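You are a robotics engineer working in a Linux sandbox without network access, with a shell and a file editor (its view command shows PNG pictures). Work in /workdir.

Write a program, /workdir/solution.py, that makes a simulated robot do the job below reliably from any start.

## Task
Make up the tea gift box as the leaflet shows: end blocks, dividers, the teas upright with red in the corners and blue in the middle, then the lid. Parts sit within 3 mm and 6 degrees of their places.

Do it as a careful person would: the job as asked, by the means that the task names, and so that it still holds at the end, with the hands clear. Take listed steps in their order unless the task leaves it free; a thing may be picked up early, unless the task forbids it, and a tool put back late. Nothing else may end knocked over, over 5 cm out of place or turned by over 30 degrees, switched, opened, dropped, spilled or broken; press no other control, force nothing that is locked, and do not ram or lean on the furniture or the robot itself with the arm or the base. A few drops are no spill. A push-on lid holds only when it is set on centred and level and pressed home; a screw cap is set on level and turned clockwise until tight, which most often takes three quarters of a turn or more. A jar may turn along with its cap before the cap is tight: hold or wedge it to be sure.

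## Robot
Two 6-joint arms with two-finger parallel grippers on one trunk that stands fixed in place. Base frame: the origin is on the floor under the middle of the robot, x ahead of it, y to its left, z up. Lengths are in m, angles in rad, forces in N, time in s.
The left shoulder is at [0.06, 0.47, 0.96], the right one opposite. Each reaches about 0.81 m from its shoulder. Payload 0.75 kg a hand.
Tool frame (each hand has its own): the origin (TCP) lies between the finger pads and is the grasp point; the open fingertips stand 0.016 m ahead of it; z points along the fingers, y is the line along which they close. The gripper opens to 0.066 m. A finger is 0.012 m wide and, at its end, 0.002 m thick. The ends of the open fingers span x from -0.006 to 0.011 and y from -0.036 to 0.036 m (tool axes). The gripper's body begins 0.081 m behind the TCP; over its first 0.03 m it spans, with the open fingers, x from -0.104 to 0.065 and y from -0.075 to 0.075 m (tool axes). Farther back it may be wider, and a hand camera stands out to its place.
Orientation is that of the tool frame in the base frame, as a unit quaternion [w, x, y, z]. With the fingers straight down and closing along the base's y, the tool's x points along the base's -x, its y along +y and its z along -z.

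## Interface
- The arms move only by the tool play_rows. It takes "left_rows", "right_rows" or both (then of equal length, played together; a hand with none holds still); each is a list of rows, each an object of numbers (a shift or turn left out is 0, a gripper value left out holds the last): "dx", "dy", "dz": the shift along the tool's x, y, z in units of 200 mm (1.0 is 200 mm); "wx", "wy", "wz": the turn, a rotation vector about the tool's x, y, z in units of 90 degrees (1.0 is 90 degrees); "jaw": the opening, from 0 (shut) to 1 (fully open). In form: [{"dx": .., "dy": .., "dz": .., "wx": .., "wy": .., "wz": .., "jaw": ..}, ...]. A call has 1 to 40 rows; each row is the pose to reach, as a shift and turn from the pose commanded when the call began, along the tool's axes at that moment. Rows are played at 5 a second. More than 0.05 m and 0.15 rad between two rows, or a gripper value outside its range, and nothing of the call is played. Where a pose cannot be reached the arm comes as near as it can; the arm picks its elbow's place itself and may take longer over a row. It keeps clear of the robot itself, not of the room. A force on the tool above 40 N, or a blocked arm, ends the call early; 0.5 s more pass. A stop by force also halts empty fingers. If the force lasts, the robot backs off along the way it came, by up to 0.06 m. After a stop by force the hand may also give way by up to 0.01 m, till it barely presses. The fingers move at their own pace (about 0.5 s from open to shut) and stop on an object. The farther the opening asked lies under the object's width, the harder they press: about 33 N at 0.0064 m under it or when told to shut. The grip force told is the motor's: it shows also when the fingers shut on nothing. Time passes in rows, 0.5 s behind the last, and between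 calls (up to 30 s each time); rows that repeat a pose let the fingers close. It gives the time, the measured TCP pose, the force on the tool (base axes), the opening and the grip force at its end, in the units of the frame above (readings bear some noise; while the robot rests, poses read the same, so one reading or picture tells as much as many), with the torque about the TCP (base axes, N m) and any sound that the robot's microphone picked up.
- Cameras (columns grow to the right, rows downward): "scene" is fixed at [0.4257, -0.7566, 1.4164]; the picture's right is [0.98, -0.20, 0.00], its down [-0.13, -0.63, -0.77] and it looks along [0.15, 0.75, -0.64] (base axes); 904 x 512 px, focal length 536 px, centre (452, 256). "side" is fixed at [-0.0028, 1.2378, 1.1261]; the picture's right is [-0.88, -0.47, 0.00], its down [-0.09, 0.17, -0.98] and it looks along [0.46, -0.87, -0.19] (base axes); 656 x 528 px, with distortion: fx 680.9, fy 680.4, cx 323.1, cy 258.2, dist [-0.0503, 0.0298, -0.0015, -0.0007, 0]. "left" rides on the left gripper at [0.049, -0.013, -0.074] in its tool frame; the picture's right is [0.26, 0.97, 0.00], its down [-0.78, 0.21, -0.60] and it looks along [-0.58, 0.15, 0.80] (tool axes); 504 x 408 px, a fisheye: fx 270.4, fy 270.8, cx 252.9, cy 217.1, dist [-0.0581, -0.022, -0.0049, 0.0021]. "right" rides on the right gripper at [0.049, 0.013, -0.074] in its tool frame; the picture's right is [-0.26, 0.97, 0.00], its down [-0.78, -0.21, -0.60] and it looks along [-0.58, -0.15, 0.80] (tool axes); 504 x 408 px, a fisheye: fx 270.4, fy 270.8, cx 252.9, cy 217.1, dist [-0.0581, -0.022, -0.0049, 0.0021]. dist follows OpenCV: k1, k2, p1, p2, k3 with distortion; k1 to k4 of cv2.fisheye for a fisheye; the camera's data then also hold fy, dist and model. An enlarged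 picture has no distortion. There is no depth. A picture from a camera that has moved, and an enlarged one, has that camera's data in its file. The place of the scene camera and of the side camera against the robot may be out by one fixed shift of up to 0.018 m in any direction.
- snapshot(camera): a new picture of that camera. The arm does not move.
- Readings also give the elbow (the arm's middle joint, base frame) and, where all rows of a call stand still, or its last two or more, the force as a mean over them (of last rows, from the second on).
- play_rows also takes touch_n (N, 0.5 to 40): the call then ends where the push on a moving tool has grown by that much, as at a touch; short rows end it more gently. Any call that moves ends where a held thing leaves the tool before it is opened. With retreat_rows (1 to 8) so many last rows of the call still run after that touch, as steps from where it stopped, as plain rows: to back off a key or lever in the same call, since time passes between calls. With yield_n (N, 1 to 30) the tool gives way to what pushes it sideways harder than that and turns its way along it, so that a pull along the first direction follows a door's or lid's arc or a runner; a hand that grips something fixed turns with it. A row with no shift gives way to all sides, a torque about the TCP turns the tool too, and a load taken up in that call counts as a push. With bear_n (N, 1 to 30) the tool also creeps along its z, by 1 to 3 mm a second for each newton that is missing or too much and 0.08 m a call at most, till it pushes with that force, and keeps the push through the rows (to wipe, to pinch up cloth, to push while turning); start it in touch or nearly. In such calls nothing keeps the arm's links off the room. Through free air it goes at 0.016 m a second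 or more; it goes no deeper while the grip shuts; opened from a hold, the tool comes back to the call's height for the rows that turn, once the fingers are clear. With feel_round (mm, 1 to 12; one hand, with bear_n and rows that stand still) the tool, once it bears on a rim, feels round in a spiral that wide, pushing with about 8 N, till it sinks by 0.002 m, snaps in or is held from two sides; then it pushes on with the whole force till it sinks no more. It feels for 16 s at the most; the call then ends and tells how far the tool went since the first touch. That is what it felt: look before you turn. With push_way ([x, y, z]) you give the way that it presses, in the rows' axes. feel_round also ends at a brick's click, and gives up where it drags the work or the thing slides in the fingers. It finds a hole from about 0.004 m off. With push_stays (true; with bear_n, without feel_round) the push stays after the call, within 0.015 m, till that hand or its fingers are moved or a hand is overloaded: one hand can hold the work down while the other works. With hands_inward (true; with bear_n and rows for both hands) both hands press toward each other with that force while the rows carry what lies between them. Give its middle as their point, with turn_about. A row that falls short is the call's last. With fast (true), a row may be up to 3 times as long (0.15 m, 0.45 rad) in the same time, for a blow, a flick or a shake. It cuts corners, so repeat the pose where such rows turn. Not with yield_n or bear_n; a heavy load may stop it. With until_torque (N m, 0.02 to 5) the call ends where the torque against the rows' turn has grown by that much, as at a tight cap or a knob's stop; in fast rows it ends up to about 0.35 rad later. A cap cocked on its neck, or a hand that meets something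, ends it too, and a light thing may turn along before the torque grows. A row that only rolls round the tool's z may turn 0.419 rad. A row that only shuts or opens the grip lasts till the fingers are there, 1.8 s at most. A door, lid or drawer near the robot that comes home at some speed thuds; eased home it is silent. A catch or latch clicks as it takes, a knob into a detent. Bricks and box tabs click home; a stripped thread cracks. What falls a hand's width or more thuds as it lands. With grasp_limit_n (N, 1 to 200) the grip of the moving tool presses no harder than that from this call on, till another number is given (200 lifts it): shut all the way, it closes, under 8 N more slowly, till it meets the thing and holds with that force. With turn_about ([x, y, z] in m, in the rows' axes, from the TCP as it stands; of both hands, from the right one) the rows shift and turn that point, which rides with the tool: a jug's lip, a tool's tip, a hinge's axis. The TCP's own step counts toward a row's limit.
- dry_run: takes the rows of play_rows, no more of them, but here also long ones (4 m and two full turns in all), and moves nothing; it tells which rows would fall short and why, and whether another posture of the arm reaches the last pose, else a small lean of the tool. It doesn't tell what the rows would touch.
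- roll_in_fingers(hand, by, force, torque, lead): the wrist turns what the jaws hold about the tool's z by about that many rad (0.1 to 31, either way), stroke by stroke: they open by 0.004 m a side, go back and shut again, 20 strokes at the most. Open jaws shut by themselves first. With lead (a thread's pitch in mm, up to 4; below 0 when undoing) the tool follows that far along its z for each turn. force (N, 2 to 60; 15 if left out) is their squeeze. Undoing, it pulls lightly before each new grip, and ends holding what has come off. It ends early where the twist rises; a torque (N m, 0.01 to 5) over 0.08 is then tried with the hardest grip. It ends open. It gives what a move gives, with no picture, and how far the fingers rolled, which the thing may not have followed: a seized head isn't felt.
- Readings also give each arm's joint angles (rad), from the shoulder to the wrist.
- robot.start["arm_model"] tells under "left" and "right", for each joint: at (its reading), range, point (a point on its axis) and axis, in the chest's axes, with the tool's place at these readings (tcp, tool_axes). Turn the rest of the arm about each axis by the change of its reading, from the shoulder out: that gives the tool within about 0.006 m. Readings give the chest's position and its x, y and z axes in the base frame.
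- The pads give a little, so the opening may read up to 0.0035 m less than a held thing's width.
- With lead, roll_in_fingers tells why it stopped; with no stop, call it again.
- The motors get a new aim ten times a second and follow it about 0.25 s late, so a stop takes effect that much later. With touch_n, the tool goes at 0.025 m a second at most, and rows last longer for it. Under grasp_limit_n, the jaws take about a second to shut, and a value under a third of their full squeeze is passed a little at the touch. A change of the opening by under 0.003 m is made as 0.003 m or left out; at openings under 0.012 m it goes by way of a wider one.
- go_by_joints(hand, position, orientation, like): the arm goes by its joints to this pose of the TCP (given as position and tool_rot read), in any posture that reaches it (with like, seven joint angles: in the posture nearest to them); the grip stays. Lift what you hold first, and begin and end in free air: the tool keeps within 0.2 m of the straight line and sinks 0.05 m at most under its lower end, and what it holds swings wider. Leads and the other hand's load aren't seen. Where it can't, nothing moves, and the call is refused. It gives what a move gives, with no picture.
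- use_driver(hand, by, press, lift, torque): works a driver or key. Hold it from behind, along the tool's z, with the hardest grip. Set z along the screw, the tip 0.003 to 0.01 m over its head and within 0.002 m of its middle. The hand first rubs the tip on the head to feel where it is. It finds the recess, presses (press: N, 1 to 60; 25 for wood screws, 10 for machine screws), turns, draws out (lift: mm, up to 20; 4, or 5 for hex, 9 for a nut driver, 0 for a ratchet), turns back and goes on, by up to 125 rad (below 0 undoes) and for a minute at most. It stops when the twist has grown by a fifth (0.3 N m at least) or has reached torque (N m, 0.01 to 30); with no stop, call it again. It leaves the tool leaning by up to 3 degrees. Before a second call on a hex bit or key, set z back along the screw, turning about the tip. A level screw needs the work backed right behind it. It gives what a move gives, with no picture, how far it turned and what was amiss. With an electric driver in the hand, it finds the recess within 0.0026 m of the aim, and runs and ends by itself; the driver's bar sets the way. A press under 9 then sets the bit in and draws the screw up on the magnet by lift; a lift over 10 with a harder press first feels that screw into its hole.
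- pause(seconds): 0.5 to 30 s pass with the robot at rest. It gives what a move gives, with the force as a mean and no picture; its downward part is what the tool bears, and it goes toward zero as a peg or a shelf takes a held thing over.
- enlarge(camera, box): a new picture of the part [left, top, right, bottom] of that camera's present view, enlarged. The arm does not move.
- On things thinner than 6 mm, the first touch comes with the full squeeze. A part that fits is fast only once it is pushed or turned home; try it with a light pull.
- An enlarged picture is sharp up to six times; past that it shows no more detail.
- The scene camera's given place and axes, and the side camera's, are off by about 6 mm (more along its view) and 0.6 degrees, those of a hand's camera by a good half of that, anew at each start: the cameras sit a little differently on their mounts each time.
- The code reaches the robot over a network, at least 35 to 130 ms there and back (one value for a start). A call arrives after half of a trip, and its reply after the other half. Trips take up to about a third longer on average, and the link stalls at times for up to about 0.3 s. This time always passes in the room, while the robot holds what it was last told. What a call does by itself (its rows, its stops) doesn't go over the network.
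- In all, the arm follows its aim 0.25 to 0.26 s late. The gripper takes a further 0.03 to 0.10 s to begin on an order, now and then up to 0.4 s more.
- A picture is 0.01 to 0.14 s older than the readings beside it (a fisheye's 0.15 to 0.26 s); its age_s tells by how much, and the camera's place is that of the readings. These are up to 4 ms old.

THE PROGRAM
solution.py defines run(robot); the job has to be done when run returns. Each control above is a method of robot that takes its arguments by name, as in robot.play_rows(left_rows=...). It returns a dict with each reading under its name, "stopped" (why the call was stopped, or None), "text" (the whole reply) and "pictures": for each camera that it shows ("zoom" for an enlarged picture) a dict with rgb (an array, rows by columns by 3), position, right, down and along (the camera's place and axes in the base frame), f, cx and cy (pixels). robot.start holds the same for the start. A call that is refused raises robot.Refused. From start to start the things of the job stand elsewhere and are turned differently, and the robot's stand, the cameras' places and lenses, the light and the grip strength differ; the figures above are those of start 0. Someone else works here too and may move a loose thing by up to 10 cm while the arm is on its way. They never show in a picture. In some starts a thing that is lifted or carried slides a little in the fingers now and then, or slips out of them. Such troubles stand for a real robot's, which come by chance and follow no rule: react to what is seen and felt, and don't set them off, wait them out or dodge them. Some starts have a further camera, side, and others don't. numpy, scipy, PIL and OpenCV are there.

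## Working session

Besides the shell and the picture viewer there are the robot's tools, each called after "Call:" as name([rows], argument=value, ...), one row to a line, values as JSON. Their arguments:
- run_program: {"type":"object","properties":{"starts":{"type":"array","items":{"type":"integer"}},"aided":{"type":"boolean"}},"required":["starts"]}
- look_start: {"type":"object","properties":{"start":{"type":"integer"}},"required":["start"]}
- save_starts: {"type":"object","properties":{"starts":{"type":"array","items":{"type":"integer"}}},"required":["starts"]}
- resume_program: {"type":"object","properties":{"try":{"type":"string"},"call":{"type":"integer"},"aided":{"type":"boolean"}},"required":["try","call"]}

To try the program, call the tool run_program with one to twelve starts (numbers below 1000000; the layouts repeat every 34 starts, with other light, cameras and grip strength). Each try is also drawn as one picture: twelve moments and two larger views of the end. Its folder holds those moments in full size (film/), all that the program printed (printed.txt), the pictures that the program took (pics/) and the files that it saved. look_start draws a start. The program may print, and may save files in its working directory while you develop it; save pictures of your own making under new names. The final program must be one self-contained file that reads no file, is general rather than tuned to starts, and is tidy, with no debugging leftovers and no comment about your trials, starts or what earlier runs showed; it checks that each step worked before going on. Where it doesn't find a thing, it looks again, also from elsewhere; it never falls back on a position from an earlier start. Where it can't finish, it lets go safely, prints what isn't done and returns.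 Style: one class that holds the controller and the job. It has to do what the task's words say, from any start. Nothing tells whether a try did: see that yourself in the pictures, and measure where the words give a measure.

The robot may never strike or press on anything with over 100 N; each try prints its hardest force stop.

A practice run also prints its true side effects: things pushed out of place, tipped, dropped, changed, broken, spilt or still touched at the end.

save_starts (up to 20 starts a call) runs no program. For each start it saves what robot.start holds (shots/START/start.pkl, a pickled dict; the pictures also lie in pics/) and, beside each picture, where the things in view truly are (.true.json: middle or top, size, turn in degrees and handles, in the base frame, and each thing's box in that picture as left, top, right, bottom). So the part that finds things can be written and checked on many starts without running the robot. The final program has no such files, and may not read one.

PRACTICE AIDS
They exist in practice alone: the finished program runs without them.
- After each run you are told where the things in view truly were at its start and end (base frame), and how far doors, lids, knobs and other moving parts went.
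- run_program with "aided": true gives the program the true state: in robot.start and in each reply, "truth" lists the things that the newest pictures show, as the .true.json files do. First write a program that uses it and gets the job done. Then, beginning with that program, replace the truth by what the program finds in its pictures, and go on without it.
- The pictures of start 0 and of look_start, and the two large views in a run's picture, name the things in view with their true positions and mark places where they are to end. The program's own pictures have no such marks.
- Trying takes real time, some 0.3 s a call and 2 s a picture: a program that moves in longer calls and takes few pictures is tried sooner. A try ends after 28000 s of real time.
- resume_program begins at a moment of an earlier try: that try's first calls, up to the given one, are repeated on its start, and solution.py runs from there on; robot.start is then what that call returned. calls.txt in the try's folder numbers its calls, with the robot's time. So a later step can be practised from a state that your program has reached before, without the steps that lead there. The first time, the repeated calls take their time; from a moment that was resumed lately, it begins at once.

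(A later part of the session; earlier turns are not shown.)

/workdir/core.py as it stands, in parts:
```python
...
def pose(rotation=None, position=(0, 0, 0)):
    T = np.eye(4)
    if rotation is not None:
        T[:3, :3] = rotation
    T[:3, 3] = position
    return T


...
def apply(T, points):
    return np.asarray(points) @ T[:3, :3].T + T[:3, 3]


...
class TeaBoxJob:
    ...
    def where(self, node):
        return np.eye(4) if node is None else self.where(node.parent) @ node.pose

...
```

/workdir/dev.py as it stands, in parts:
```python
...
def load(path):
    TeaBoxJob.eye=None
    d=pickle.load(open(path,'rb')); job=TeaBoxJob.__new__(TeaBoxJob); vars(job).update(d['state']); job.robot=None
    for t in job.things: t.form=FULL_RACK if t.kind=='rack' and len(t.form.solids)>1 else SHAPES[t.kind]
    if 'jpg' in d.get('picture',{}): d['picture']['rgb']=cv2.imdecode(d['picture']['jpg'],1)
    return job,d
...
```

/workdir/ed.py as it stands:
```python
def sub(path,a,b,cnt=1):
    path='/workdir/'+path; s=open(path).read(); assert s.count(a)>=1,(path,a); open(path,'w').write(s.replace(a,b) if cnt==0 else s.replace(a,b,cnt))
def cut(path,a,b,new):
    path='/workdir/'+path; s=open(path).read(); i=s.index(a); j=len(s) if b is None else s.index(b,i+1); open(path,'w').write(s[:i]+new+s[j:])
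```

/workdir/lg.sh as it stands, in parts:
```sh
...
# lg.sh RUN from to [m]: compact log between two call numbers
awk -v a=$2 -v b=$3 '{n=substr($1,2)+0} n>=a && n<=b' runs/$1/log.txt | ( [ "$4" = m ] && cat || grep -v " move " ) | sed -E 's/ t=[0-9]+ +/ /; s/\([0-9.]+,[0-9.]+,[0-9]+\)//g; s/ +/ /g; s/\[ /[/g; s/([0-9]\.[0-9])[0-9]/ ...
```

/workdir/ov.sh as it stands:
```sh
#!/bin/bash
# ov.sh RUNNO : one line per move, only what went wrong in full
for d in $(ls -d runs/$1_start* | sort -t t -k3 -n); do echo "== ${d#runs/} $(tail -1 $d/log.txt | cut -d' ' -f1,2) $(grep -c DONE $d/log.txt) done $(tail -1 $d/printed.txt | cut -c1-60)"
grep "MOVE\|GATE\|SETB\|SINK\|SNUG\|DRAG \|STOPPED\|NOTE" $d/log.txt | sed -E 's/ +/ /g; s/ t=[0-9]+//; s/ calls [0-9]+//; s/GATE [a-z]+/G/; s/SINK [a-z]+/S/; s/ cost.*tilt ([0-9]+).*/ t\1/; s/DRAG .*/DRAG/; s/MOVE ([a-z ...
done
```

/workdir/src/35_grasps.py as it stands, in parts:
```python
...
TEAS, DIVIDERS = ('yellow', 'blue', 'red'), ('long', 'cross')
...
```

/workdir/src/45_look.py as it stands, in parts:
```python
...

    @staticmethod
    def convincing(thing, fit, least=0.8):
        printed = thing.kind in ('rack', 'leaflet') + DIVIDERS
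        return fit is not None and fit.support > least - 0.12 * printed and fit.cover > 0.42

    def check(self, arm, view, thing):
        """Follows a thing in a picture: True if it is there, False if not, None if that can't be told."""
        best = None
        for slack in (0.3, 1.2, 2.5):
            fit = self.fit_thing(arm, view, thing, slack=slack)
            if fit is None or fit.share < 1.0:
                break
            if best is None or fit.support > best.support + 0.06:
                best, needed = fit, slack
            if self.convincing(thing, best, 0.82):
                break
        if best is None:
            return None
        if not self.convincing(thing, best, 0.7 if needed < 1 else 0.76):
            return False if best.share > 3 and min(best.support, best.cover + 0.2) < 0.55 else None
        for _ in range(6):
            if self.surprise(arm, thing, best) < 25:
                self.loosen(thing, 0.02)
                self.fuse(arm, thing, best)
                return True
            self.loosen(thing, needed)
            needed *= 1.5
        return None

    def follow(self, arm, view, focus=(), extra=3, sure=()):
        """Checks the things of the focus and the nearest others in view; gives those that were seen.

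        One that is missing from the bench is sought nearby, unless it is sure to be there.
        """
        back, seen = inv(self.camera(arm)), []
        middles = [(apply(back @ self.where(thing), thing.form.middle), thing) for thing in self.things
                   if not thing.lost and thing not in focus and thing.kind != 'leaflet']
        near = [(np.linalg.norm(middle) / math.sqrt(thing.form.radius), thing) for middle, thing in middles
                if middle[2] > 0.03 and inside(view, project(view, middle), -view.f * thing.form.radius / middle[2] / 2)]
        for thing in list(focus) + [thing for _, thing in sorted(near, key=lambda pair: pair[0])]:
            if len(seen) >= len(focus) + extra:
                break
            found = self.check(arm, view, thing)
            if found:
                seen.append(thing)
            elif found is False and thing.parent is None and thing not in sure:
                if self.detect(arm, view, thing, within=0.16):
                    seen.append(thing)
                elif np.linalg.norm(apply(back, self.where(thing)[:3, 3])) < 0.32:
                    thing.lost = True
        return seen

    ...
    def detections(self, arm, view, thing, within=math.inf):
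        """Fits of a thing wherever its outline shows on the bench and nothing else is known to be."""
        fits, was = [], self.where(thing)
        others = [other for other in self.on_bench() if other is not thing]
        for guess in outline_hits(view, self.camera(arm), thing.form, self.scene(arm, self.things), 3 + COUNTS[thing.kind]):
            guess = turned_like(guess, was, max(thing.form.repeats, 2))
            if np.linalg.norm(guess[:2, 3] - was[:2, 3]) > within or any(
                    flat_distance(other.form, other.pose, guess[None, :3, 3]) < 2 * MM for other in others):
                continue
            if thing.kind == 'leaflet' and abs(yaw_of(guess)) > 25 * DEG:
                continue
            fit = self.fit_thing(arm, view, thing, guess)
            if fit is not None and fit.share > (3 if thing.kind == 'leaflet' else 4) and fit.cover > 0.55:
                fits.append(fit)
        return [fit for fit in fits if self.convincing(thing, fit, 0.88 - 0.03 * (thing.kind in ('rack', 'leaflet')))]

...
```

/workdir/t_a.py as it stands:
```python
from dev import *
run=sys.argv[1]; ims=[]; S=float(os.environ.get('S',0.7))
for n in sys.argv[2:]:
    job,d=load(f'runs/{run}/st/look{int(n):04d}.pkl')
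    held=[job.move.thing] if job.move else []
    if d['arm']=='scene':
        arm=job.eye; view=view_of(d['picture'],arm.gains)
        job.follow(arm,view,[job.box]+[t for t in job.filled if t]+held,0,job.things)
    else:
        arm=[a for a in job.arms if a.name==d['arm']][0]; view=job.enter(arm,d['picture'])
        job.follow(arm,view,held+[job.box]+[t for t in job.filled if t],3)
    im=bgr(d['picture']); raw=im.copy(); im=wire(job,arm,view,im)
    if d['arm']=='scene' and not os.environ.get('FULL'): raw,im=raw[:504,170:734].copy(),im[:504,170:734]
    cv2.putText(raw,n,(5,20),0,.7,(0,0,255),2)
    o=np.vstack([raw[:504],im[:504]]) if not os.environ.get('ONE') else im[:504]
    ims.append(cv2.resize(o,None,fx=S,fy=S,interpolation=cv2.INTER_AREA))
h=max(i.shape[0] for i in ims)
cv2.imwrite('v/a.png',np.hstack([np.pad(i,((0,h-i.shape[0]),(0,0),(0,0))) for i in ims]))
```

Call:
run_program(starts=[48,51,50,52], aided=true)

```text
start 48: the program ran to its end; ended at 801 s after 769 calls; force stops 0; side effects: none; picture: runs/025_start48/film.png
truly, at the start (base frame, m): tea gift box middle [0.555, 0.09, 0.76], turned -180.0 degrees; grooved end block middle [0.609, -0.116, 0.768], turned -68.0 degrees; grooved end block middle [0.487, -0.344, 0.768], turned 112.0 degrees; long divider middle [0.294, 0.33, 0.768], turned -83.0 degrees; cross divider middle [0.326, 0.334, 0.768], turned -83.0 degrees; long divider middle [0.358, 0.337, 0.768], turned -83.0 degrees; cross divider middle [0.39, 0.341, 0.768], turned -83.0 degrees; little tea carton middle [0.468, -0.425, 0.766], turned 119.0 degrees; tea tube middle [0.642, -0.425, 0.766], turned -135.0 degrees; little tea carton middle [0.537, -0.199, 0.766], turned 17.0 degrees; tea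 tube middle [0.312, -0.262, 0.766], turned 133.0 degrees; little tea carton middle [0.606, -0.283, 0.766], turned 83.0 degrees; tea tube middle [0.459, -0.166, 0.766], turned 24.0 degrees; little tea carton middle [0.345, 0.064, 0.766], turned -73.0 degrees; tea tube middle [0.421, -0.235, 0.766], turned 17.0 degrees; little tea carton middle [0.427, -0.028, 0.766], turned 167.0 degrees
truly, at the end (base frame, m): tea gift box middle [0.369, -0.021, 0.76], turned 100.0 degrees; grooved end block middle [0.382, -0.097, 0.772], turned -80.0 degrees; grooved end block middle [0.356, 0.055, 0.772], turned 100.0 degrees; long divider middle [0.346, -0.026, 0.762], turned -80.0 degrees; cross divider middle [0.365, 0.001, 0.762], turned 10.0 degrees; long divider middle [0.392, -0.018, 0.762], turned -80.0 degrees; cross divider middle [0.373, -0.045, 0.762], turned 9.0 degrees; little tea carton middle [0.331, -0.077, 0.77], turned -170.0 degrees; tea tube middle [0.36, 0.025, 0.77], turned -58.0 degrees; little tea carton middle [0.425, -0.061, 0.77], turned 101.0 degrees; tea tube middle [0.416, -0.016, 0.77], turned 149.0 degrees; little tea carton middle [0.368, -0.022, 0.77], turned -171.0 degrees; tea tube middle [0.377, -0.069, 0.77], turned 51.0 degrees; little tea carton middle [0.408, 0.034, 0.77], turned -80.0 degrees; tea tube middle [0.322, -0.03, 0.77], turned 36.0 degrees; little tea carton middle [0.314, 0.014, 0.77], turned -168.0 degrees
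The gift box is made up.

start 51: the program ran to its end; ended at 725 s after 707 calls; force stops 0; side effects: none; picture: runs/025_start51/film.png
truly, at the start (base frame, m): tea gift box middle [0.412, -0.006, 0.76], turned 61.0 degrees; grooved end block middle [0.587, -0.17, 0.768], turned 77.0 degrees; grooved end block middle [0.59, -0.259, 0.768], turned 115.0 degrees; long divider middle [0.298, 0.221, 0.768], turned -85.0 degrees; cross divider middle [0.33, 0.224, 0.768], turned -85.0 degrees; long divider middle [0.362, 0.226, 0.768], turned -85.0 degrees; cross divider middle [0.394, 0.229, 0.768], turned -85.0 degrees; little tea carton middle [0.329, -0.297, 0.766], turned -66.0 degrees; tea tube middle [0.325, -0.224, 0.766], turned -50.0 degrees; little tea carton middle [0.353, -0.413, 0.766], turned 9.0 degrees; tea tube middle [0.574, -0.375, 0.766], turned 0.0 degrees; little tea carton middle [0.528, -0.441, 0.766], turned -152.0 degrees; tea tube middle [0.418, -0.274, 0.766], turned 12.0 degrees; little tea carton middle [0.451, -0.359, 0.766], turned 54.0 degrees; tea tube middle [0.43, -0.176, 0.766], turned 123.0 degrees; little tea carton middle [0.397, -0.492, 0.766], turned -77.0 degrees
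truly, at the end (base frame, m): tea gift box middle [0.39, -0.019, 0.76], turned 55.0 degrees; grooved end block middle [0.346, -0.082, 0.772], turned -125.0 degrees; grooved end block middle [0.435, 0.043, 0.772], turned 54.0 degrees; long divider middle [0.409, -0.034, 0.762], turned 55.0 degrees; cross divider middle [0.403, -0.001, 0.762], turned -35.0 degrees; long divider middle [0.371, -0.006, 0.762], turned -126.0 degrees; cross divider middle [0.376, -0.039, 0.762], turned -35.0 degrees; little tea carton middle [0.401, -0.084, 0.77], turned -35.0 degrees; tea tube middle [0.418, 0.018, 0.77], turned -17.0 degrees; little tea carton middle [0.325, -0.032, 0.77], turned 55.0 degrees; tea tube middle [0.428, -0.046, 0.77], turned 63.0 degrees; little tea carton middle [0.39, -0.019, 0.77], turned 145.0 degrees; tea tube middle [0.35, 0.009, 0.77], turned 44.0 degrees; little tea carton middle [0.377, 0.048, 0.77], turned 145.0 degrees; tea tube middle [0.362, -0.056, 0.77], turned 153.0 degrees; little tea carton middle [0.456, -0.008, 0.77], turned 54.0 degrees
The gift box is made up.

start 50: the program ran to its end; ended at 697 s after 335 calls; force stops 0; side effects: none; picture: runs/025_start50/film.png
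truly, at the start (base frame, m): tea gift box middle [0.414, 0.073, 0.76], turned 170.0 degrees; grooved end block middle [0.675, 0.074, 0.768], turned 21.0 degrees; grooved end block middle [0.532, -0.174, 0.768], turned -76.0 degrees; long divider middle [0.291, 0.288, 0.768], turned -93.0 degrees; cross divider middle [0.323, 0.287, 0.768], turned -93.0 degrees; long divider middle [0.355, 0.285, 0.768], turned -93.0 degrees; cross divider middle [0.387, 0.284, 0.768], turned -93.0 degrees; little tea carton middle [0.412, -0.367, 0.766], turned 13.0 degrees; tea tube middle [0.687, -0.346, 0.766], turned -107.0 degrees; little tea carton middle [0.565, 0.049, 0.766], turned 72.0 degrees; tea tube middle [0.309, -0.091, 0.766], turned -158.0 degrees; little tea carton middle [0.642, -0.151, 0.766], turned -165.0 degrees; tea tube middle [0.391, -0.253, 0.766], turned 66.0 degrees; little tea carton middle [0.592, -0.073, 0.766], turned -79.0 degrees; tea tube middle [0.378, -0.491, 0.766], turned -90.0 degrees; little tea carton middle [0.466, -0.093, 0.766], turned 6.0 degrees
truly, at the end (base frame, m): tea gift box middle [0.401, 0.036, 0.76], turned 132.0 degrees; grooved end block middle [0.5, 0.143, 0.768], turned 7.0 degrees; grooved end block middle [0.452, -0.022, 0.772], turned -48.0 degrees; long divider middle [0.291, 0.288, 0.768], turned -93.0 degrees; cross divider middle [0.323, 0.287, 0.768], turned -93.0 degrees; long divider middle [0.355, 0.285, 0.768], turned -93.0 degrees; cross divider middle [0.387, 0.284, 0.768], turned -93.0 degrees; little tea carton middle [0.412, -0.367, 0.766], turned 13.0 degrees; tea tube middle [0.687, -0.346, 0.766], turned -107.0 degrees; little tea carton middle [0.565, 0.049, 0.766], turned 72.0 degrees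; tea tube middle [0.309, -0.091, 0.766], turned -158.0 degrees; little tea carton middle [0.642, -0.151, 0.766], turned -165.0 degrees; tea tube middle [0.391, -0.253, 0.766], turned 66.0 degrees; little tea carton middle [0.592, -0.073, 0.766], turned -79.0 degrees; tea tube middle [0.378, -0.491, 0.766], turned -90.0 degrees; little tea carton middle [0.466, -0.093, 0.766], turned 6.0 degrees
Setback: the block is not seen where it should be
Setback: the block is not seen where it should be
Setback: the block is not seen where it should be
Setback: the block is not seen where it should be
Setback: the block is not seen where it should be
Setback: the block is not seen where it should be
Setback: the block is not seen where it should be
Setback: the block is not seen where it should be
Setback: the block is not seen where it should be
Not done, still to be put in: block, long, long, cross, cross, yellow, yellow, yellow, yellow, blue, red, red, red, red, lid

start 52: the program ran to its end; ended at 754 s after 740 calls; force stops 0; side effects: none; picture: runs/025_start52/film.png
truly, at the start (base frame, m): tea gift box middle [0.577, 0.152, 0.76], turned -147.0 degrees; grooved end block middle [0.4, 0.154, 0.768], turned -173.0 degrees; grooved end block middle [0.353, -0.187, 0.768], turned 141.0 degrees; long divider middle [0.311, 0.38, 0.768], turned -80.0 degrees; cross divider middle [0.343, 0.385, 0.768], turned -80.0 degrees; long divider middle [0.374, 0.391, 0.768], turned -80.0 degrees; cross divider middle [0.406, 0.396, 0.768], turned -80.0 degrees; little tea carton middle [0.34, -0.06, 0.766], turned 23.0 degrees; tea tube middle [0.325, -0.295, 0.766], turned -104.0 degrees; little tea carton middle [0.49, -0.397, 0.766], turned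 -133.0 degrees; tea tube middle [0.469, -0.307, 0.766], turned -55.0 degrees; little tea carton middle [0.544, -0.085, 0.766], turned 158.0 degrees; tea tube middle [0.331, 0.062, 0.766], turned -106.0 degrees; little tea carton middle [0.467, -0.12, 0.766], turned 77.0 degrees; tea tube middle [0.63, -0.011, 0.766], turned -126.0 degrees; little tea carton middle [0.629, -0.082, 0.766], turned 85.0 degrees
truly, at the end (base frame, m): tea gift box middle [0.432, 0.083, 0.76], turned -82.0 degrees; grooved end block middle [0.422, 0.158, 0.772], turned 98.0 degrees; grooved end block middle [0.442, 0.006, 0.772], turned -82.0 degrees; long divider middle [0.455, 0.084, 0.762], turned -83.0 degrees; cross divider middle [0.435, 0.058, 0.762], turned 7.0 degrees; long divider middle [0.408, 0.078, 0.762], turned -83.0 degrees; cross divider middle [0.429, 0.105, 0.762], turned 7.0 degrees; little tea carton middle [0.391, 0.031, 0.77], turned 7.0 degrees; tea tube middle [0.477, 0.089, 0.77], turned 36.0 degrees; little tea carton middle [0.472, 0.136, 0.77], turned -172.0 degrees; tea tube middle [0.436, 0.036, 0.77], turned -4.0 degrees; little tea carton middle [0.431, 0.083, 0.77], turned -173.0 degrees; tea tube middle [0.384, 0.077, 0.77], turned -113.0 degrees; little tea carton middle [0.484, 0.041, 0.77], turned -172.0 degrees; tea tube middle [0.424, 0.129, 0.77], turned -109.0 degrees; little tea carton middle [0.378, 0.123, 0.77], turned -172.0 degrees
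The gift box is made up.
```

```bash
cd /workdir; ./ov.sh 025 | cut -c1-200; grep -v " move " runs/025_start50/log.txt | awk '{n=substr($1,2)+0} n>60 && n<125' | sed -E 's/ t=[0-9]+ +/ /; s/ +/ /g' | cut -c1-170
```

```text
== 025_start48 #769 t=801 19 done The gift box is made up.
 stage-red DRAG blo blo DRAG lon lon cro cro stage-red stage-red DRAG yel yel
  #422 M yel r8 t14 | G 60 ok | G 40 X | G 40 X | G 40 ok | S 5 ok
 yel
  #515 M blu r10 t7 | G 60 ok | G 40 X | G 40 X | G 40 X | G 40 X | G 40 ok | S 25 ok
 red red
  #656 M red r14 t7 | G 60 ok | G 40 X | G 40 ok | S 17 ok
 red lid
== 025_start50 #335 t=697 2 done Not done, still to be put in: block, long, long, cross, cros
 DRAG blo stage-blo
  #98 M blo l0 t7 | !block is not seen | NOTE survey left 1 ['block'] | NOTE survey left 4 ['block'] | NOTE survey right 5 ['block']
  #127 M blo l0 t7 | !block is not seen | NOTE survey left 1 ['block'] | NOTE survey left 4 ['block'] | NOTE survey right 5 ['block']
  #156 M blo l0 t0 | !block is not seen | NOTE survey left 1 ['block'] | NOTE survey left 4 ['block'] | NOTE survey right 5 ['block']
  #185 M blo l0 t14 | !block is not seen | NOTE survey left 1 ['block'] | NOTE survey left 4 ['block'] | NOTE survey right 5 ['block']
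  #214 M blo l0 t0 | !block is not seen | NOTE survey left 1 ['block'] | NOTE survey left 4 ['block'] | NOTE survey right 5 ['block']
  #243 M blo l0 t14 | !block is not seen | NOTE survey left 1 ['block'] | NOTE survey left 4 ['block'] | NOTE survey right 5 ['block']
  #272 M blo l0 t7 | !block is not seen | NOTE survey left 1 ['block'] | NOTE survey left 4 ['block'] | NOTE survey right 5 ['block']
  #301 M blo l0 t0 | !block is not seen | NOTE survey left 1 ['block'] | NOTE survey left 4 ['block'] | NOTE survey right 5 ['block']
  #330 M blo l0 t21 | !block is not seen
== 025_start51 #707 t=725 16 done The gift box is made up.
 DRAG blo blo SNUG lon
  #164 M lon l3 t21 | G 67 X | G 67 X | G 67 ok | G 54 ok | S 5 ok
 DRAG cro cro DRAG yel yel yel yel blu red red
  #582 M red r11 t21 | G 60 ok | G 40 X | G 40 X | G 40 ok | S 21 ok
 red lid
== 025_start52 #740 t=754 18 done The gift box is made up.
 stage-blo DRAG blo
  #100 M blo r0 t20 | G 40 ok | NOTE survey right 1 ['blue'] | NOTE survey left 4 ['blue']
 lon lon cro cro yel yel yel yel blu red red
  #578 M red rNone t0 | NOTE survey left 1 ['box']
  #599 M red l12 t21 | G 60 ok | G 40 X | G 40 X | G 40 ok | S 21 ok
 red lid
#61 eye E: box(0.92,0.9,7) blo?(1.00,0.6,0) | in hand [ 0.2 -0.27 2.74 -0.07 -0.17 -0.11] seat [35.46 0.47 46.21 0.01 0.24 23.75]
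#61 look r blo(0.92,1.0,6) box(0.97,1.0,6) red(0.99,1.5,3) blo(0.83,0.5,1) | in hand [ 0.21 -0.27 2.74 -0.06 -0.15 -0.1 ] seat [35.79 1.74 46.44 0.01 0.44 23.69]
#65 eye E: box(0.96,0.9,8) | in hand [ 0.21 -0.27 2.74 -0.06 -0.15 -0.1 ] seat [35.77 0.89 28.67 0.29 -0.07 24.11]
#65 look r blo(0.99,1.0,6) box(0.94,1.0,4) red(0.99,1.6,2) lid(0.95,0.9,8) | in hand [ 0.71 -0.21 2.01 0.02 0.11 -0.07] seat [36.42 -0.4 28.84 -0.14 -0.09 24. ]
#65 GATE block 40 ok calls 7
#69 eye E: box(1.00,1.0,5) blo(1.00,1.0,1) | in hand [ 0.71 -0.21 2.02 0.02 0.1 -0.08] seat [33.24 0.14 19.75 0.37 -0.18 -0.02]
#69 look r blo(0.96,1.0,6) box(0.99,1.0,4) red(1.00,1.2,2) blo(1.00,0.5,2) | in hand [ 0.69 -0.2 1.95 0.01 0.06 -0.08] seat [34.04 -0.05 19.02 0.27 -0.33 0.29]
#72 eye E: box(0.97,0.8,6) | in hand [ 0.69 -0.2 1.95 0.01 0.06 -0.08] seat [ 5.05 0.53 3.9 0.16 0.03 -0.15]
#72 look r blo(0.97,1.0,6) box?(1.00,1.0,1) red(1.00,1.3,5) red(0.98,1.2,5) red(0.97,1.7,2) | in hand [ 0.68 -0.19 1.95 0.01 0.08 -0.1 ] seat [ 5.42 0.8 4.03 0.18 0.07 -0
#75 eye E: box(0.95,0.8,6) blo?(0.83,0.1,1)** | in hand [ 0.68 -0.19 1.94 0.01 0.08 -0.1 ] seat [-5.15 1.45 3.11 0.19 0.09 0.11]
#75 look r blo(0.97,1.0,6) box?(1.00,0.9,1) red(1.00,1.3,6) red(0.99,1.6,3) red(1.00,1.2,5) | in hand [ 0.7 -0.19 1.94 0.01 0.1 -0.11] seat [-5.03 1.37 2.97 0.2 0.05 0.09
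#76 jaws r 29 -> 29.0 0.2
#81 eye E: box(0.99,0.9,7) blo(1.00,0.9,5) 
#81 look r box(0.98,1.0,12) blo(0.99,0.9,10) 
#81 VIEW blo [-0.2 1.1 1.2 -0.2 0.1 0. ]
#81 TRUE groove [77.2 -0.9 32. ] y-0 t0
#81 DONE block [-0.23 1.14 1.23 -0.2 0.07 0.04]
#81 STEP 1
#81 MOVE block left place None cost 13.5 tilt 49 [0.66 0.07]
#84 look l blo(0.97,0.7,11) red(0.99,1.6,4) red(0.96,1.4,10) 
#86 look l blo(0.95,0.7,9) red(1.00,1.5,3) red(0.96,1.5,7) 
#88 jaws l 0 -> 15.1 21.6
#90 look l blo(0.97,0.5,5) red(1.00,1.6,3) red(0.98,1.6,11) | in hand [ 0.82 0.76 1.7 -0.57 -0.9 0.09]
#92 look l blo(0.90,0.6,5) box(0.98,0.9,7) blo(0.99,0.8,9) red(0.98,1.6,7) | in hand [ 0.82 0.71 1.9 -0.6 -0.95 0.21]
#94 look l blo(0.96,0.8,5) box(1.00,1.0,4) blo(1.00,0.9,1) | in hand [ 0.82 0.72 1.94 -0.58 -0.99 0.2 ]
#96 jaws l 36 -> 36.0 0.1
#98 look l blo(0.96,0.8,9) box(1.00,1.0,5) blo(0.87,0.8,2) 
#98 DONE block [-1.64 1.07 0. 0. 0. 0.38]
#98 STEP 1
#98 MOVE block left place 0 cost 0.6 tilt 7 [0.49 0.14]
#101 look l blo!NO(0.96,0.3,10)** box(0.92,1.0,4) blo(0.96,0.8,2) red(1.00,1.5,7) 
#102 look l blo!NO(0.96,0.2,10)** box(0.92,1.0,3) blo(0.97,0.8,2) red(1.00,1.5,7) 
#102 SETBACK the block is not seen where it should be
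#102 STEP 1
#102 NOTE survey left 1 ['block']
#105 look l lid(0.98,0.9,18) box(0.94,0.9,11) blo(0.97,0.7,12) red(0.99,1.6,11) red(0.95,1.5,8) red(0.98,1.7,5) 
#105 NOTE survey left 4 ['block']
#114 look l rac(1.00,1.0,2) box(0.99,0.9,13) lid(0.98,0.8,20) lon?(1.00,0.9,1) cro(0.98,1.0,3) blo(0.94,0.8,13) red(0.99,1.7,10) red(0.96,1.6,8) 
#114 look l lid(0.99,0.9,9) red(0.99,1.5,11) red(0.99,1.7,11) blu(0.90,1.0,8) 
#114 look l lid(0.99,0.9,12) 
#114 look l lid(1.00,0.9,17) rac(0.91,1.0,4) lon(0.98,0.9,6) cro(0.99,1.0,5) cro(0.88,1.0,2) 
#114 NOTE survey right 5 ['block']
```

```bash
cd /workdir; S=0.6 ONE=1 python t_a.py 025_start50 101 159 217 74; grep -v " move " runs/025_start48/log.txt | awk '{n=substr($1,2)+0} n>524 && n<570' | sed -E 's/ t=[0-9]+ +/ /; s/ +/ /g;s/\(([0-9.]+),[0-9.]+,([0-9]+)\)/\1,\2/g; s/in hand/H/; s/\[ /[/g; s/([0-9]\.[0-9])[0-9]/\1/g' | cut -c1-200; grep TRUE runs/025_start48/log.txt | tail -6 | head -1
```

```text
#526 eye E: box0.9,10 blu0.9,5 | H [3.0 0.1 5.2 0.2 0.2 0.3] seat [0.7 -1.1 77.6 -0.2 -0.1 -0.1]
#526 look r box0.9,3 blu0.9,7 blo0.8,4 cro0.9,6 | H [2.9 0.2 5.3 0.3 0.8 0.2] seat [1.2 -1.3 77.9 -0.2 -0.8 -0.2]
#529 eye E: box0.8,11 blu0.9,5 | H [2.9 0.2 5.2 0.4 0.8 0.2] seat [-1.8 -0.2 65.5 0.3 0.1 0.1]
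#529 look r blu0.9,7 box0.8,3 blo0.8,4 cro0.9,6 | H [2.9 0.2 5.3 0.3 0.4 0.1] seat [-1.8 -0.3 65.7 0.3 0.5 -0.0]
#534 eye E: box0.8,11 blu0.9,5 | H [2.7 0.2 5.2 0.2 0.6 0.2 ] seat [-0.2 -0.5 50.4 -0.2 -0.0 0.2]
#534 look r blu0.9,7 box0.9,3 blo0.8,3 cro0.9,6 | H [2.9 0.2 5.6 0.1 0.3 0.0] seat [-0.5 -0.4 50.9 -0.2 0.2 0. ]
#534 GATE blue 60 ok calls 8
#537 eye E: box0.8,11 blu0.9,5 | H [2.9 0.2 5.6 0.1 0.3 0.0] seat [-0.5 -0.7 47.1 -0.2 0.2 -0. ]
#537 look r blu0.9,7 box0.9,3 blo0.8,3 cro0.9,6 | H [2.9 0.2 5.6 0.1 0.3 0.0] seat [-0.4 -0.6 47.3 -0.2 0.2 -0.1 ]
#541 eye E: box0.9,10 blu0.9,3 | H [2.8 0.2 5.6 0.1 0.2 0. ] seat [0.7 -2.6 35.5 -0.2 -0.3 -0.1]
#541 look r blu1.0,7 box0.9,2 blo0.8,2** cro0.9,6 | H [2.7 0.2 6.0 0.1 -0.5 -0.0] seat [-0.1 -2.6 35.9 -0.2 0.3 -0.2 ]
#541 GATE blue 40 BLOCKED calls 7
#544 eye E: box0.8,11 blu0.9,5 | H [2.7 0.2 6.1 0.0 -0.4 -0.0] seat [-0.7 -2.1 48.7 0.0 -0.1 0.3]
#544 look r blu1.0,7 box0.8,3 blo0.8,3 cro0.9,6 | H [2.8 0.2 6.1 0.0 -0.2 -0.1] seat [-1.3 -1.9 48.3 0.1 -0.3 0.1]
#550 eye E: box0.9,10 blu0.9,3 | H [3.3 0.2 6.2 -0.0 0.2 -0.1] seat [0.8 -3.0 36.1 -0.5 -0.9 -0.1]
#550 look r blu0.9,7 box0.9,2 blo0.9,2 cro0.9,6 | H [2.8 0.2 6.4 0.1 -0.7 -0.2] seat [-0.3 -3.2 36.2 -0.5 -0.2 -0.3]
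#550 GATE blue 40 BLOCKED calls 9
#553 eye E: box0.8,11 blu0.9,4 | H [2.8 0.2 6.4 0.1 -0.7 -0.2] seat [-2.9 1.9 47.1 0.2 0.3 0.2]
#553 look r blu0.9,7 box0.9,3 blo0.8,3 cro0.9,5 | H [2.8 0.1 6.5 0.1 -0.6 -0.3 ] seat [-3.4 1.1 47.2 0.2 0.4 0.2]
#557 eye E: box0.9,9 blu0.9,3 | H [2.5 0.1 6.3 0.3 -2.9 -0.2] seat [-1.2 1.2 34.0 0.0 1.9 -0.2 ]
#557 look r blu1.0,6 box0.9,2 blo0.9,2 cro0.9,5 | H [2.5 0.2 6.9 0.2 -5.3 -0.3 ] seat [-1.9 1.2 34.7 0.1 4.4 -0.4]
#557 GATE blue 40 BLOCKED calls 7
#560 eye E: box0.9,11 blu0.9,4 | H [2.5 0.2 6.9 0.2 -5.3 -0.2] seat [0.7 -2.1 48.7 -0.0 0.0 0.2]
#560 look r blu0.9,7 box0.9,3 blo0.8,2 cro0.9,6 | H [2.5 0.2 7.0 0.4 -6.2 -0.2] seat [-0.2 -2.8 48.9 -0.0 0.9 0.1]
#564 eye E: box0.9,10 blu0.9,2 | H [2.8 0.2 7.1 0.4 -4.6 -0.2] seat [3.4 -2.7 35.5 -0.1 -2.0 0.1]
#564 look r blu0.9,7 box0.8,2 cro0.9,5 lon0.9,2 | H [2.2 0.2 7.6 -0.0 -6.9 -0.0] seat [0.9 -2.9 35.9 -0.8 0.2 -0.0]
#564 GATE blue 40 BLOCKED calls 7
#567 eye E: box0.9,10 blu0.9,4 | H [2.3 0.2 7.6 -0.2 -6.8 -0.0] seat [1.5 0.2 47.5 -0.3 0.1 0.1]
#567 look r blu0.9,7 box0.8,2 blo0.9,1 cro0.9,6 | H [2.3 0.3 7.6 -0.4 -6.6 -0.0] seat [0.9 0.6 47.0 -0.6 -0.3 -0.0]
#579 t=622 TRUE groove [77.1  1.  32. ] y0 t0 | groove [-76.8   1.   32. ] y0 t0 | long d [  0.4 -23.3  22. ] y0 t0 | cross  [-23.2   0.6  22. ] y-2 t0 | long d [ 1.6 23.  22. ] y0 t0 | cross  [24.3  0.2 22. ] y-1 t0 | tea tu [-45.7  -0.9  30. ] y23 t0 | tea tu [ 3.4 47.  30. ] y-40 t0 | little [ 0.8 -1.1 30. ] y-2 t0 | tea tu [48.7  0.4 30. ] y42 t0 | tea tu [ -0.4 -47.5  30. ] y26 t0
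```

View /workdir/v/a.png

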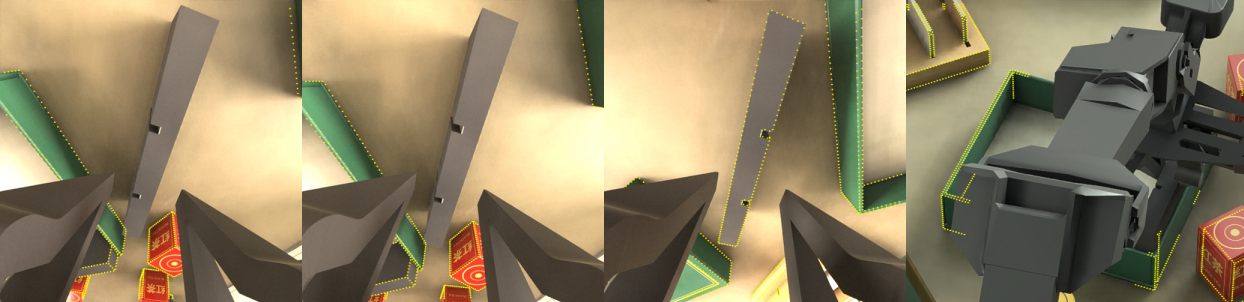

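```bash
cd /workdir; python - <<'E'
from ed import *
L='src/45_look.py'
cut(L,"    @staticmethod\n    def convincing(","    def check(",'''    @staticmethod
    def convincing(thing, fit, least):
        """Enough of the edges have to be borne out, and the colour as well unless nearly all are."""
        printed = thing.kind in ('rack', 'leaflet') + DIVIDERS
        return fit.support > least - 0.12 * printed and (fit.cover > 0.42 or fit.support > 0.9 and fit.share > 3.5)

''')
sub(L,"return False if best.share > 3 and min(best.support, best.cover + 0.2) < 0.55 else None","return False if best.share > 3 and best.support < (0.75 if best.cover < 0.35 else 0.55) else None")
sub(L,"""            if fit is not None and fit.share > (3 if thing.kind == 'leaflet' else 4) and fit.cover > 0.55:
                fits.append(fit)
""","""            if fit is not None and fit.share > (3 if thing.kind == 'leaflet' else 4):
                if fit.cover > 0.55 or thing.kind == 'block' and fit.support > 0.93 and fit.share > 8:
                    fits.append(fit)
""")
sub(L,"""                elif np.linalg.norm(apply(back, self.where(thing)[:3, 3])) < 0.32:
                    thing.lost = True
""","""                elif thing is not self.box and np.linalg.norm(apply(back, thing.pose[:3, 3])) < 0.32:
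                    thing.lost = True
""")
import pickle
d=pickle.load(open('runs/025_start52/log.pkl','rb'))
for e in d['log'][-6:]:
    t=e.get('truth'); t=t['things'] if isinstance(t,dict) else t
    print(e['n'],e['name'],e['args'].get('camera'),[x['name'][:14] for x in t or []])
print([x for e in d['log'][-6:] for x in (e.get('truth') or []) if 'lid' in x['name']][-1:])
E
```

```text
735 play_rows None ['tea gift box', 'grooved end bl', 'grooved end bl', 'long divider', 'cross divider', 'long divider', 'cross divider', 'little tea car', 'tea tube', 'little tea car', 'tea tube', 'little tea car', 'tea tube', 'little tea car', 'tea tube', 'little tea car']
736 play_rows None ['tea gift box', 'grooved end bl', 'grooved end bl', 'long divider', 'cross divider', 'long divider', 'cross divider', 'little tea car', 'tea tube', 'little tea car', 'tea tube', 'little tea car', 'tea tube', 'little tea car', 'tea tube', 'little tea car']
737 play_rows None ['tea gift box', 'grooved end bl', 'grooved end bl', 'long divider', 'cross divider', 'long divider', 'cross divider', 'little tea car', 'tea tube', 'little tea car', 'tea tube', 'little tea car', 'tea tube', 'little tea car', 'tea tube', 'little tea car']
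738 enlarge scene ['tea gift box', 'grooved end bl', 'grooved end bl', 'long divider', 'cross divider', 'long divider', 'cross divider', 'little tea car', 'tea tube', 'little tea car', 'tea tube', 'little tea car', 'tea tube', 'little tea car', 'tea tube', 'little tea car']
739 enlarge left ['tea gift box', 'grooved end bl', 'grooved end bl', 'long divider', 'cross divider', 'long divider', 'cross divider', 'little tea car', 'tea tube', 'little tea car', 'tea tube', 'little tea car', 'tea tube', 'little tea car', 'tea tube', 'little tea car']
740 play_rows None ['tea gift box', 'grooved end bl', 'grooved end bl', 'long divider', 'cross divider', 'long divider', 'cross divider', 'little tea car', 'tea tube', 'little tea car', 'tea tube', 'little tea car', 'tea tube', 'little tea car', 'tea tube', 'little tea car']
[]
```

```bash
cd /workdir && ls && wc -l src/*.py && cat build.py && cat ov.sh && df -h . | tail -1 && du -sh runs
```

```text
build.py
cfg.json
core.py
dev.py
ed.py
lg.sh
mont.py
old
ov.sh
pics
plot.py
runs
shots
solution.py
src
start0
t_a.py
t_b.py
t_c.py
t_cam.py
t_cam2.py
t_dq.py
t_e.py
t_fing.py
t_fing2.py
t_fing3.py
t_fit.py
t_fr.py
t_g.py
t_h.py
t_h2.py
t_info.py
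t_k.py
t_l.py
t_l2.py
t_lay.py
t_lay2.py
t_lidleaf.py
t_mont.py
t_ov.py
t_plan.py
t_s.py
t_scan.py
t_scan2.py
tail.py
tail_dev.py
tail_exp.py
tail_survey.py
v
   97 src/10_geom.py
   51 src/15_arm.py
  153 src/20_shapes.py
  289 src/30_vision.py
  140 src/35_grasps.py
  141 src/40_model.py
  271 src/45_look.py
  151 src/50_move.py
  168 src/55_plan.py
  314 src/60_handle.py
  102 src/70_job.py
    4 src/80_run.py
 1881 total
import glob,sys
src=''.join(open(f).read() for f in sorted(glob.glob('/workdir/src/*.py')))
open('/workdir/core.py','w').write(src)
tail=''.join(open(f'/workdir/{f}').read() for f in sys.argv[1:])
open('/workdir/solution.py','w').write(src+tail.replace('@CFG@',open('/workdir/cfg.json').read().strip()))
#!/bin/bash
# ov.sh RUNNO : one line per move, only what went wrong in full
for d in $(ls -d runs/$1_start* | sort -t t -k3 -n); do echo "== ${d#runs/} $(tail -1 $d/log.txt | cut -d' ' -f1,2) $(grep -c DONE $d/log.txt) done $(tail -1 $d/printed.txt | cut -c1-60)"
grep "MOVE\|GATE\|SETB\|SINK\|SNUG\|DRAG \|STOPPED\|NOTE" $d/log.txt | sed -E 's/ +/ /g; s/ t=[0-9]+//; s/ calls [0-9]+//; s/GATE [a-z]+/G/; s/SINK [a-z]+/S/; s/ cost.*tilt ([0-9]+).*/ t\1/; s/DRAG .*/DRAG/; s/MOVE ([a-z]{3})[a-z]* ([lr])[a-z]* place /M \1 \2/; s/BLOCKED/X/; s/STOPPED.*/STOP/; s/SETBACK (the )?/!/; s/ where it should be//; s/stopped in row.*left the tool.*/SLIP/' | awk '/ M |DRAG|SNUG/{if(s!="")fl(); s=$0; bad=0; next} {if($NF!="ok")bad=1; $1=""; s=s " |" $0} function fl(){ if(bad){printf "\n  %s\n", s} else {split(s,a," "); printf " %s", (a[2]=="M"? (a[4]~/None/?"stage-":"") a[3] : a[2])} } END{fl(); print ""}' | grep -v '^$' | cut -c1-260
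done
/dev/vda        252G  8.5G   73G  11% /
6.5G	runs
```

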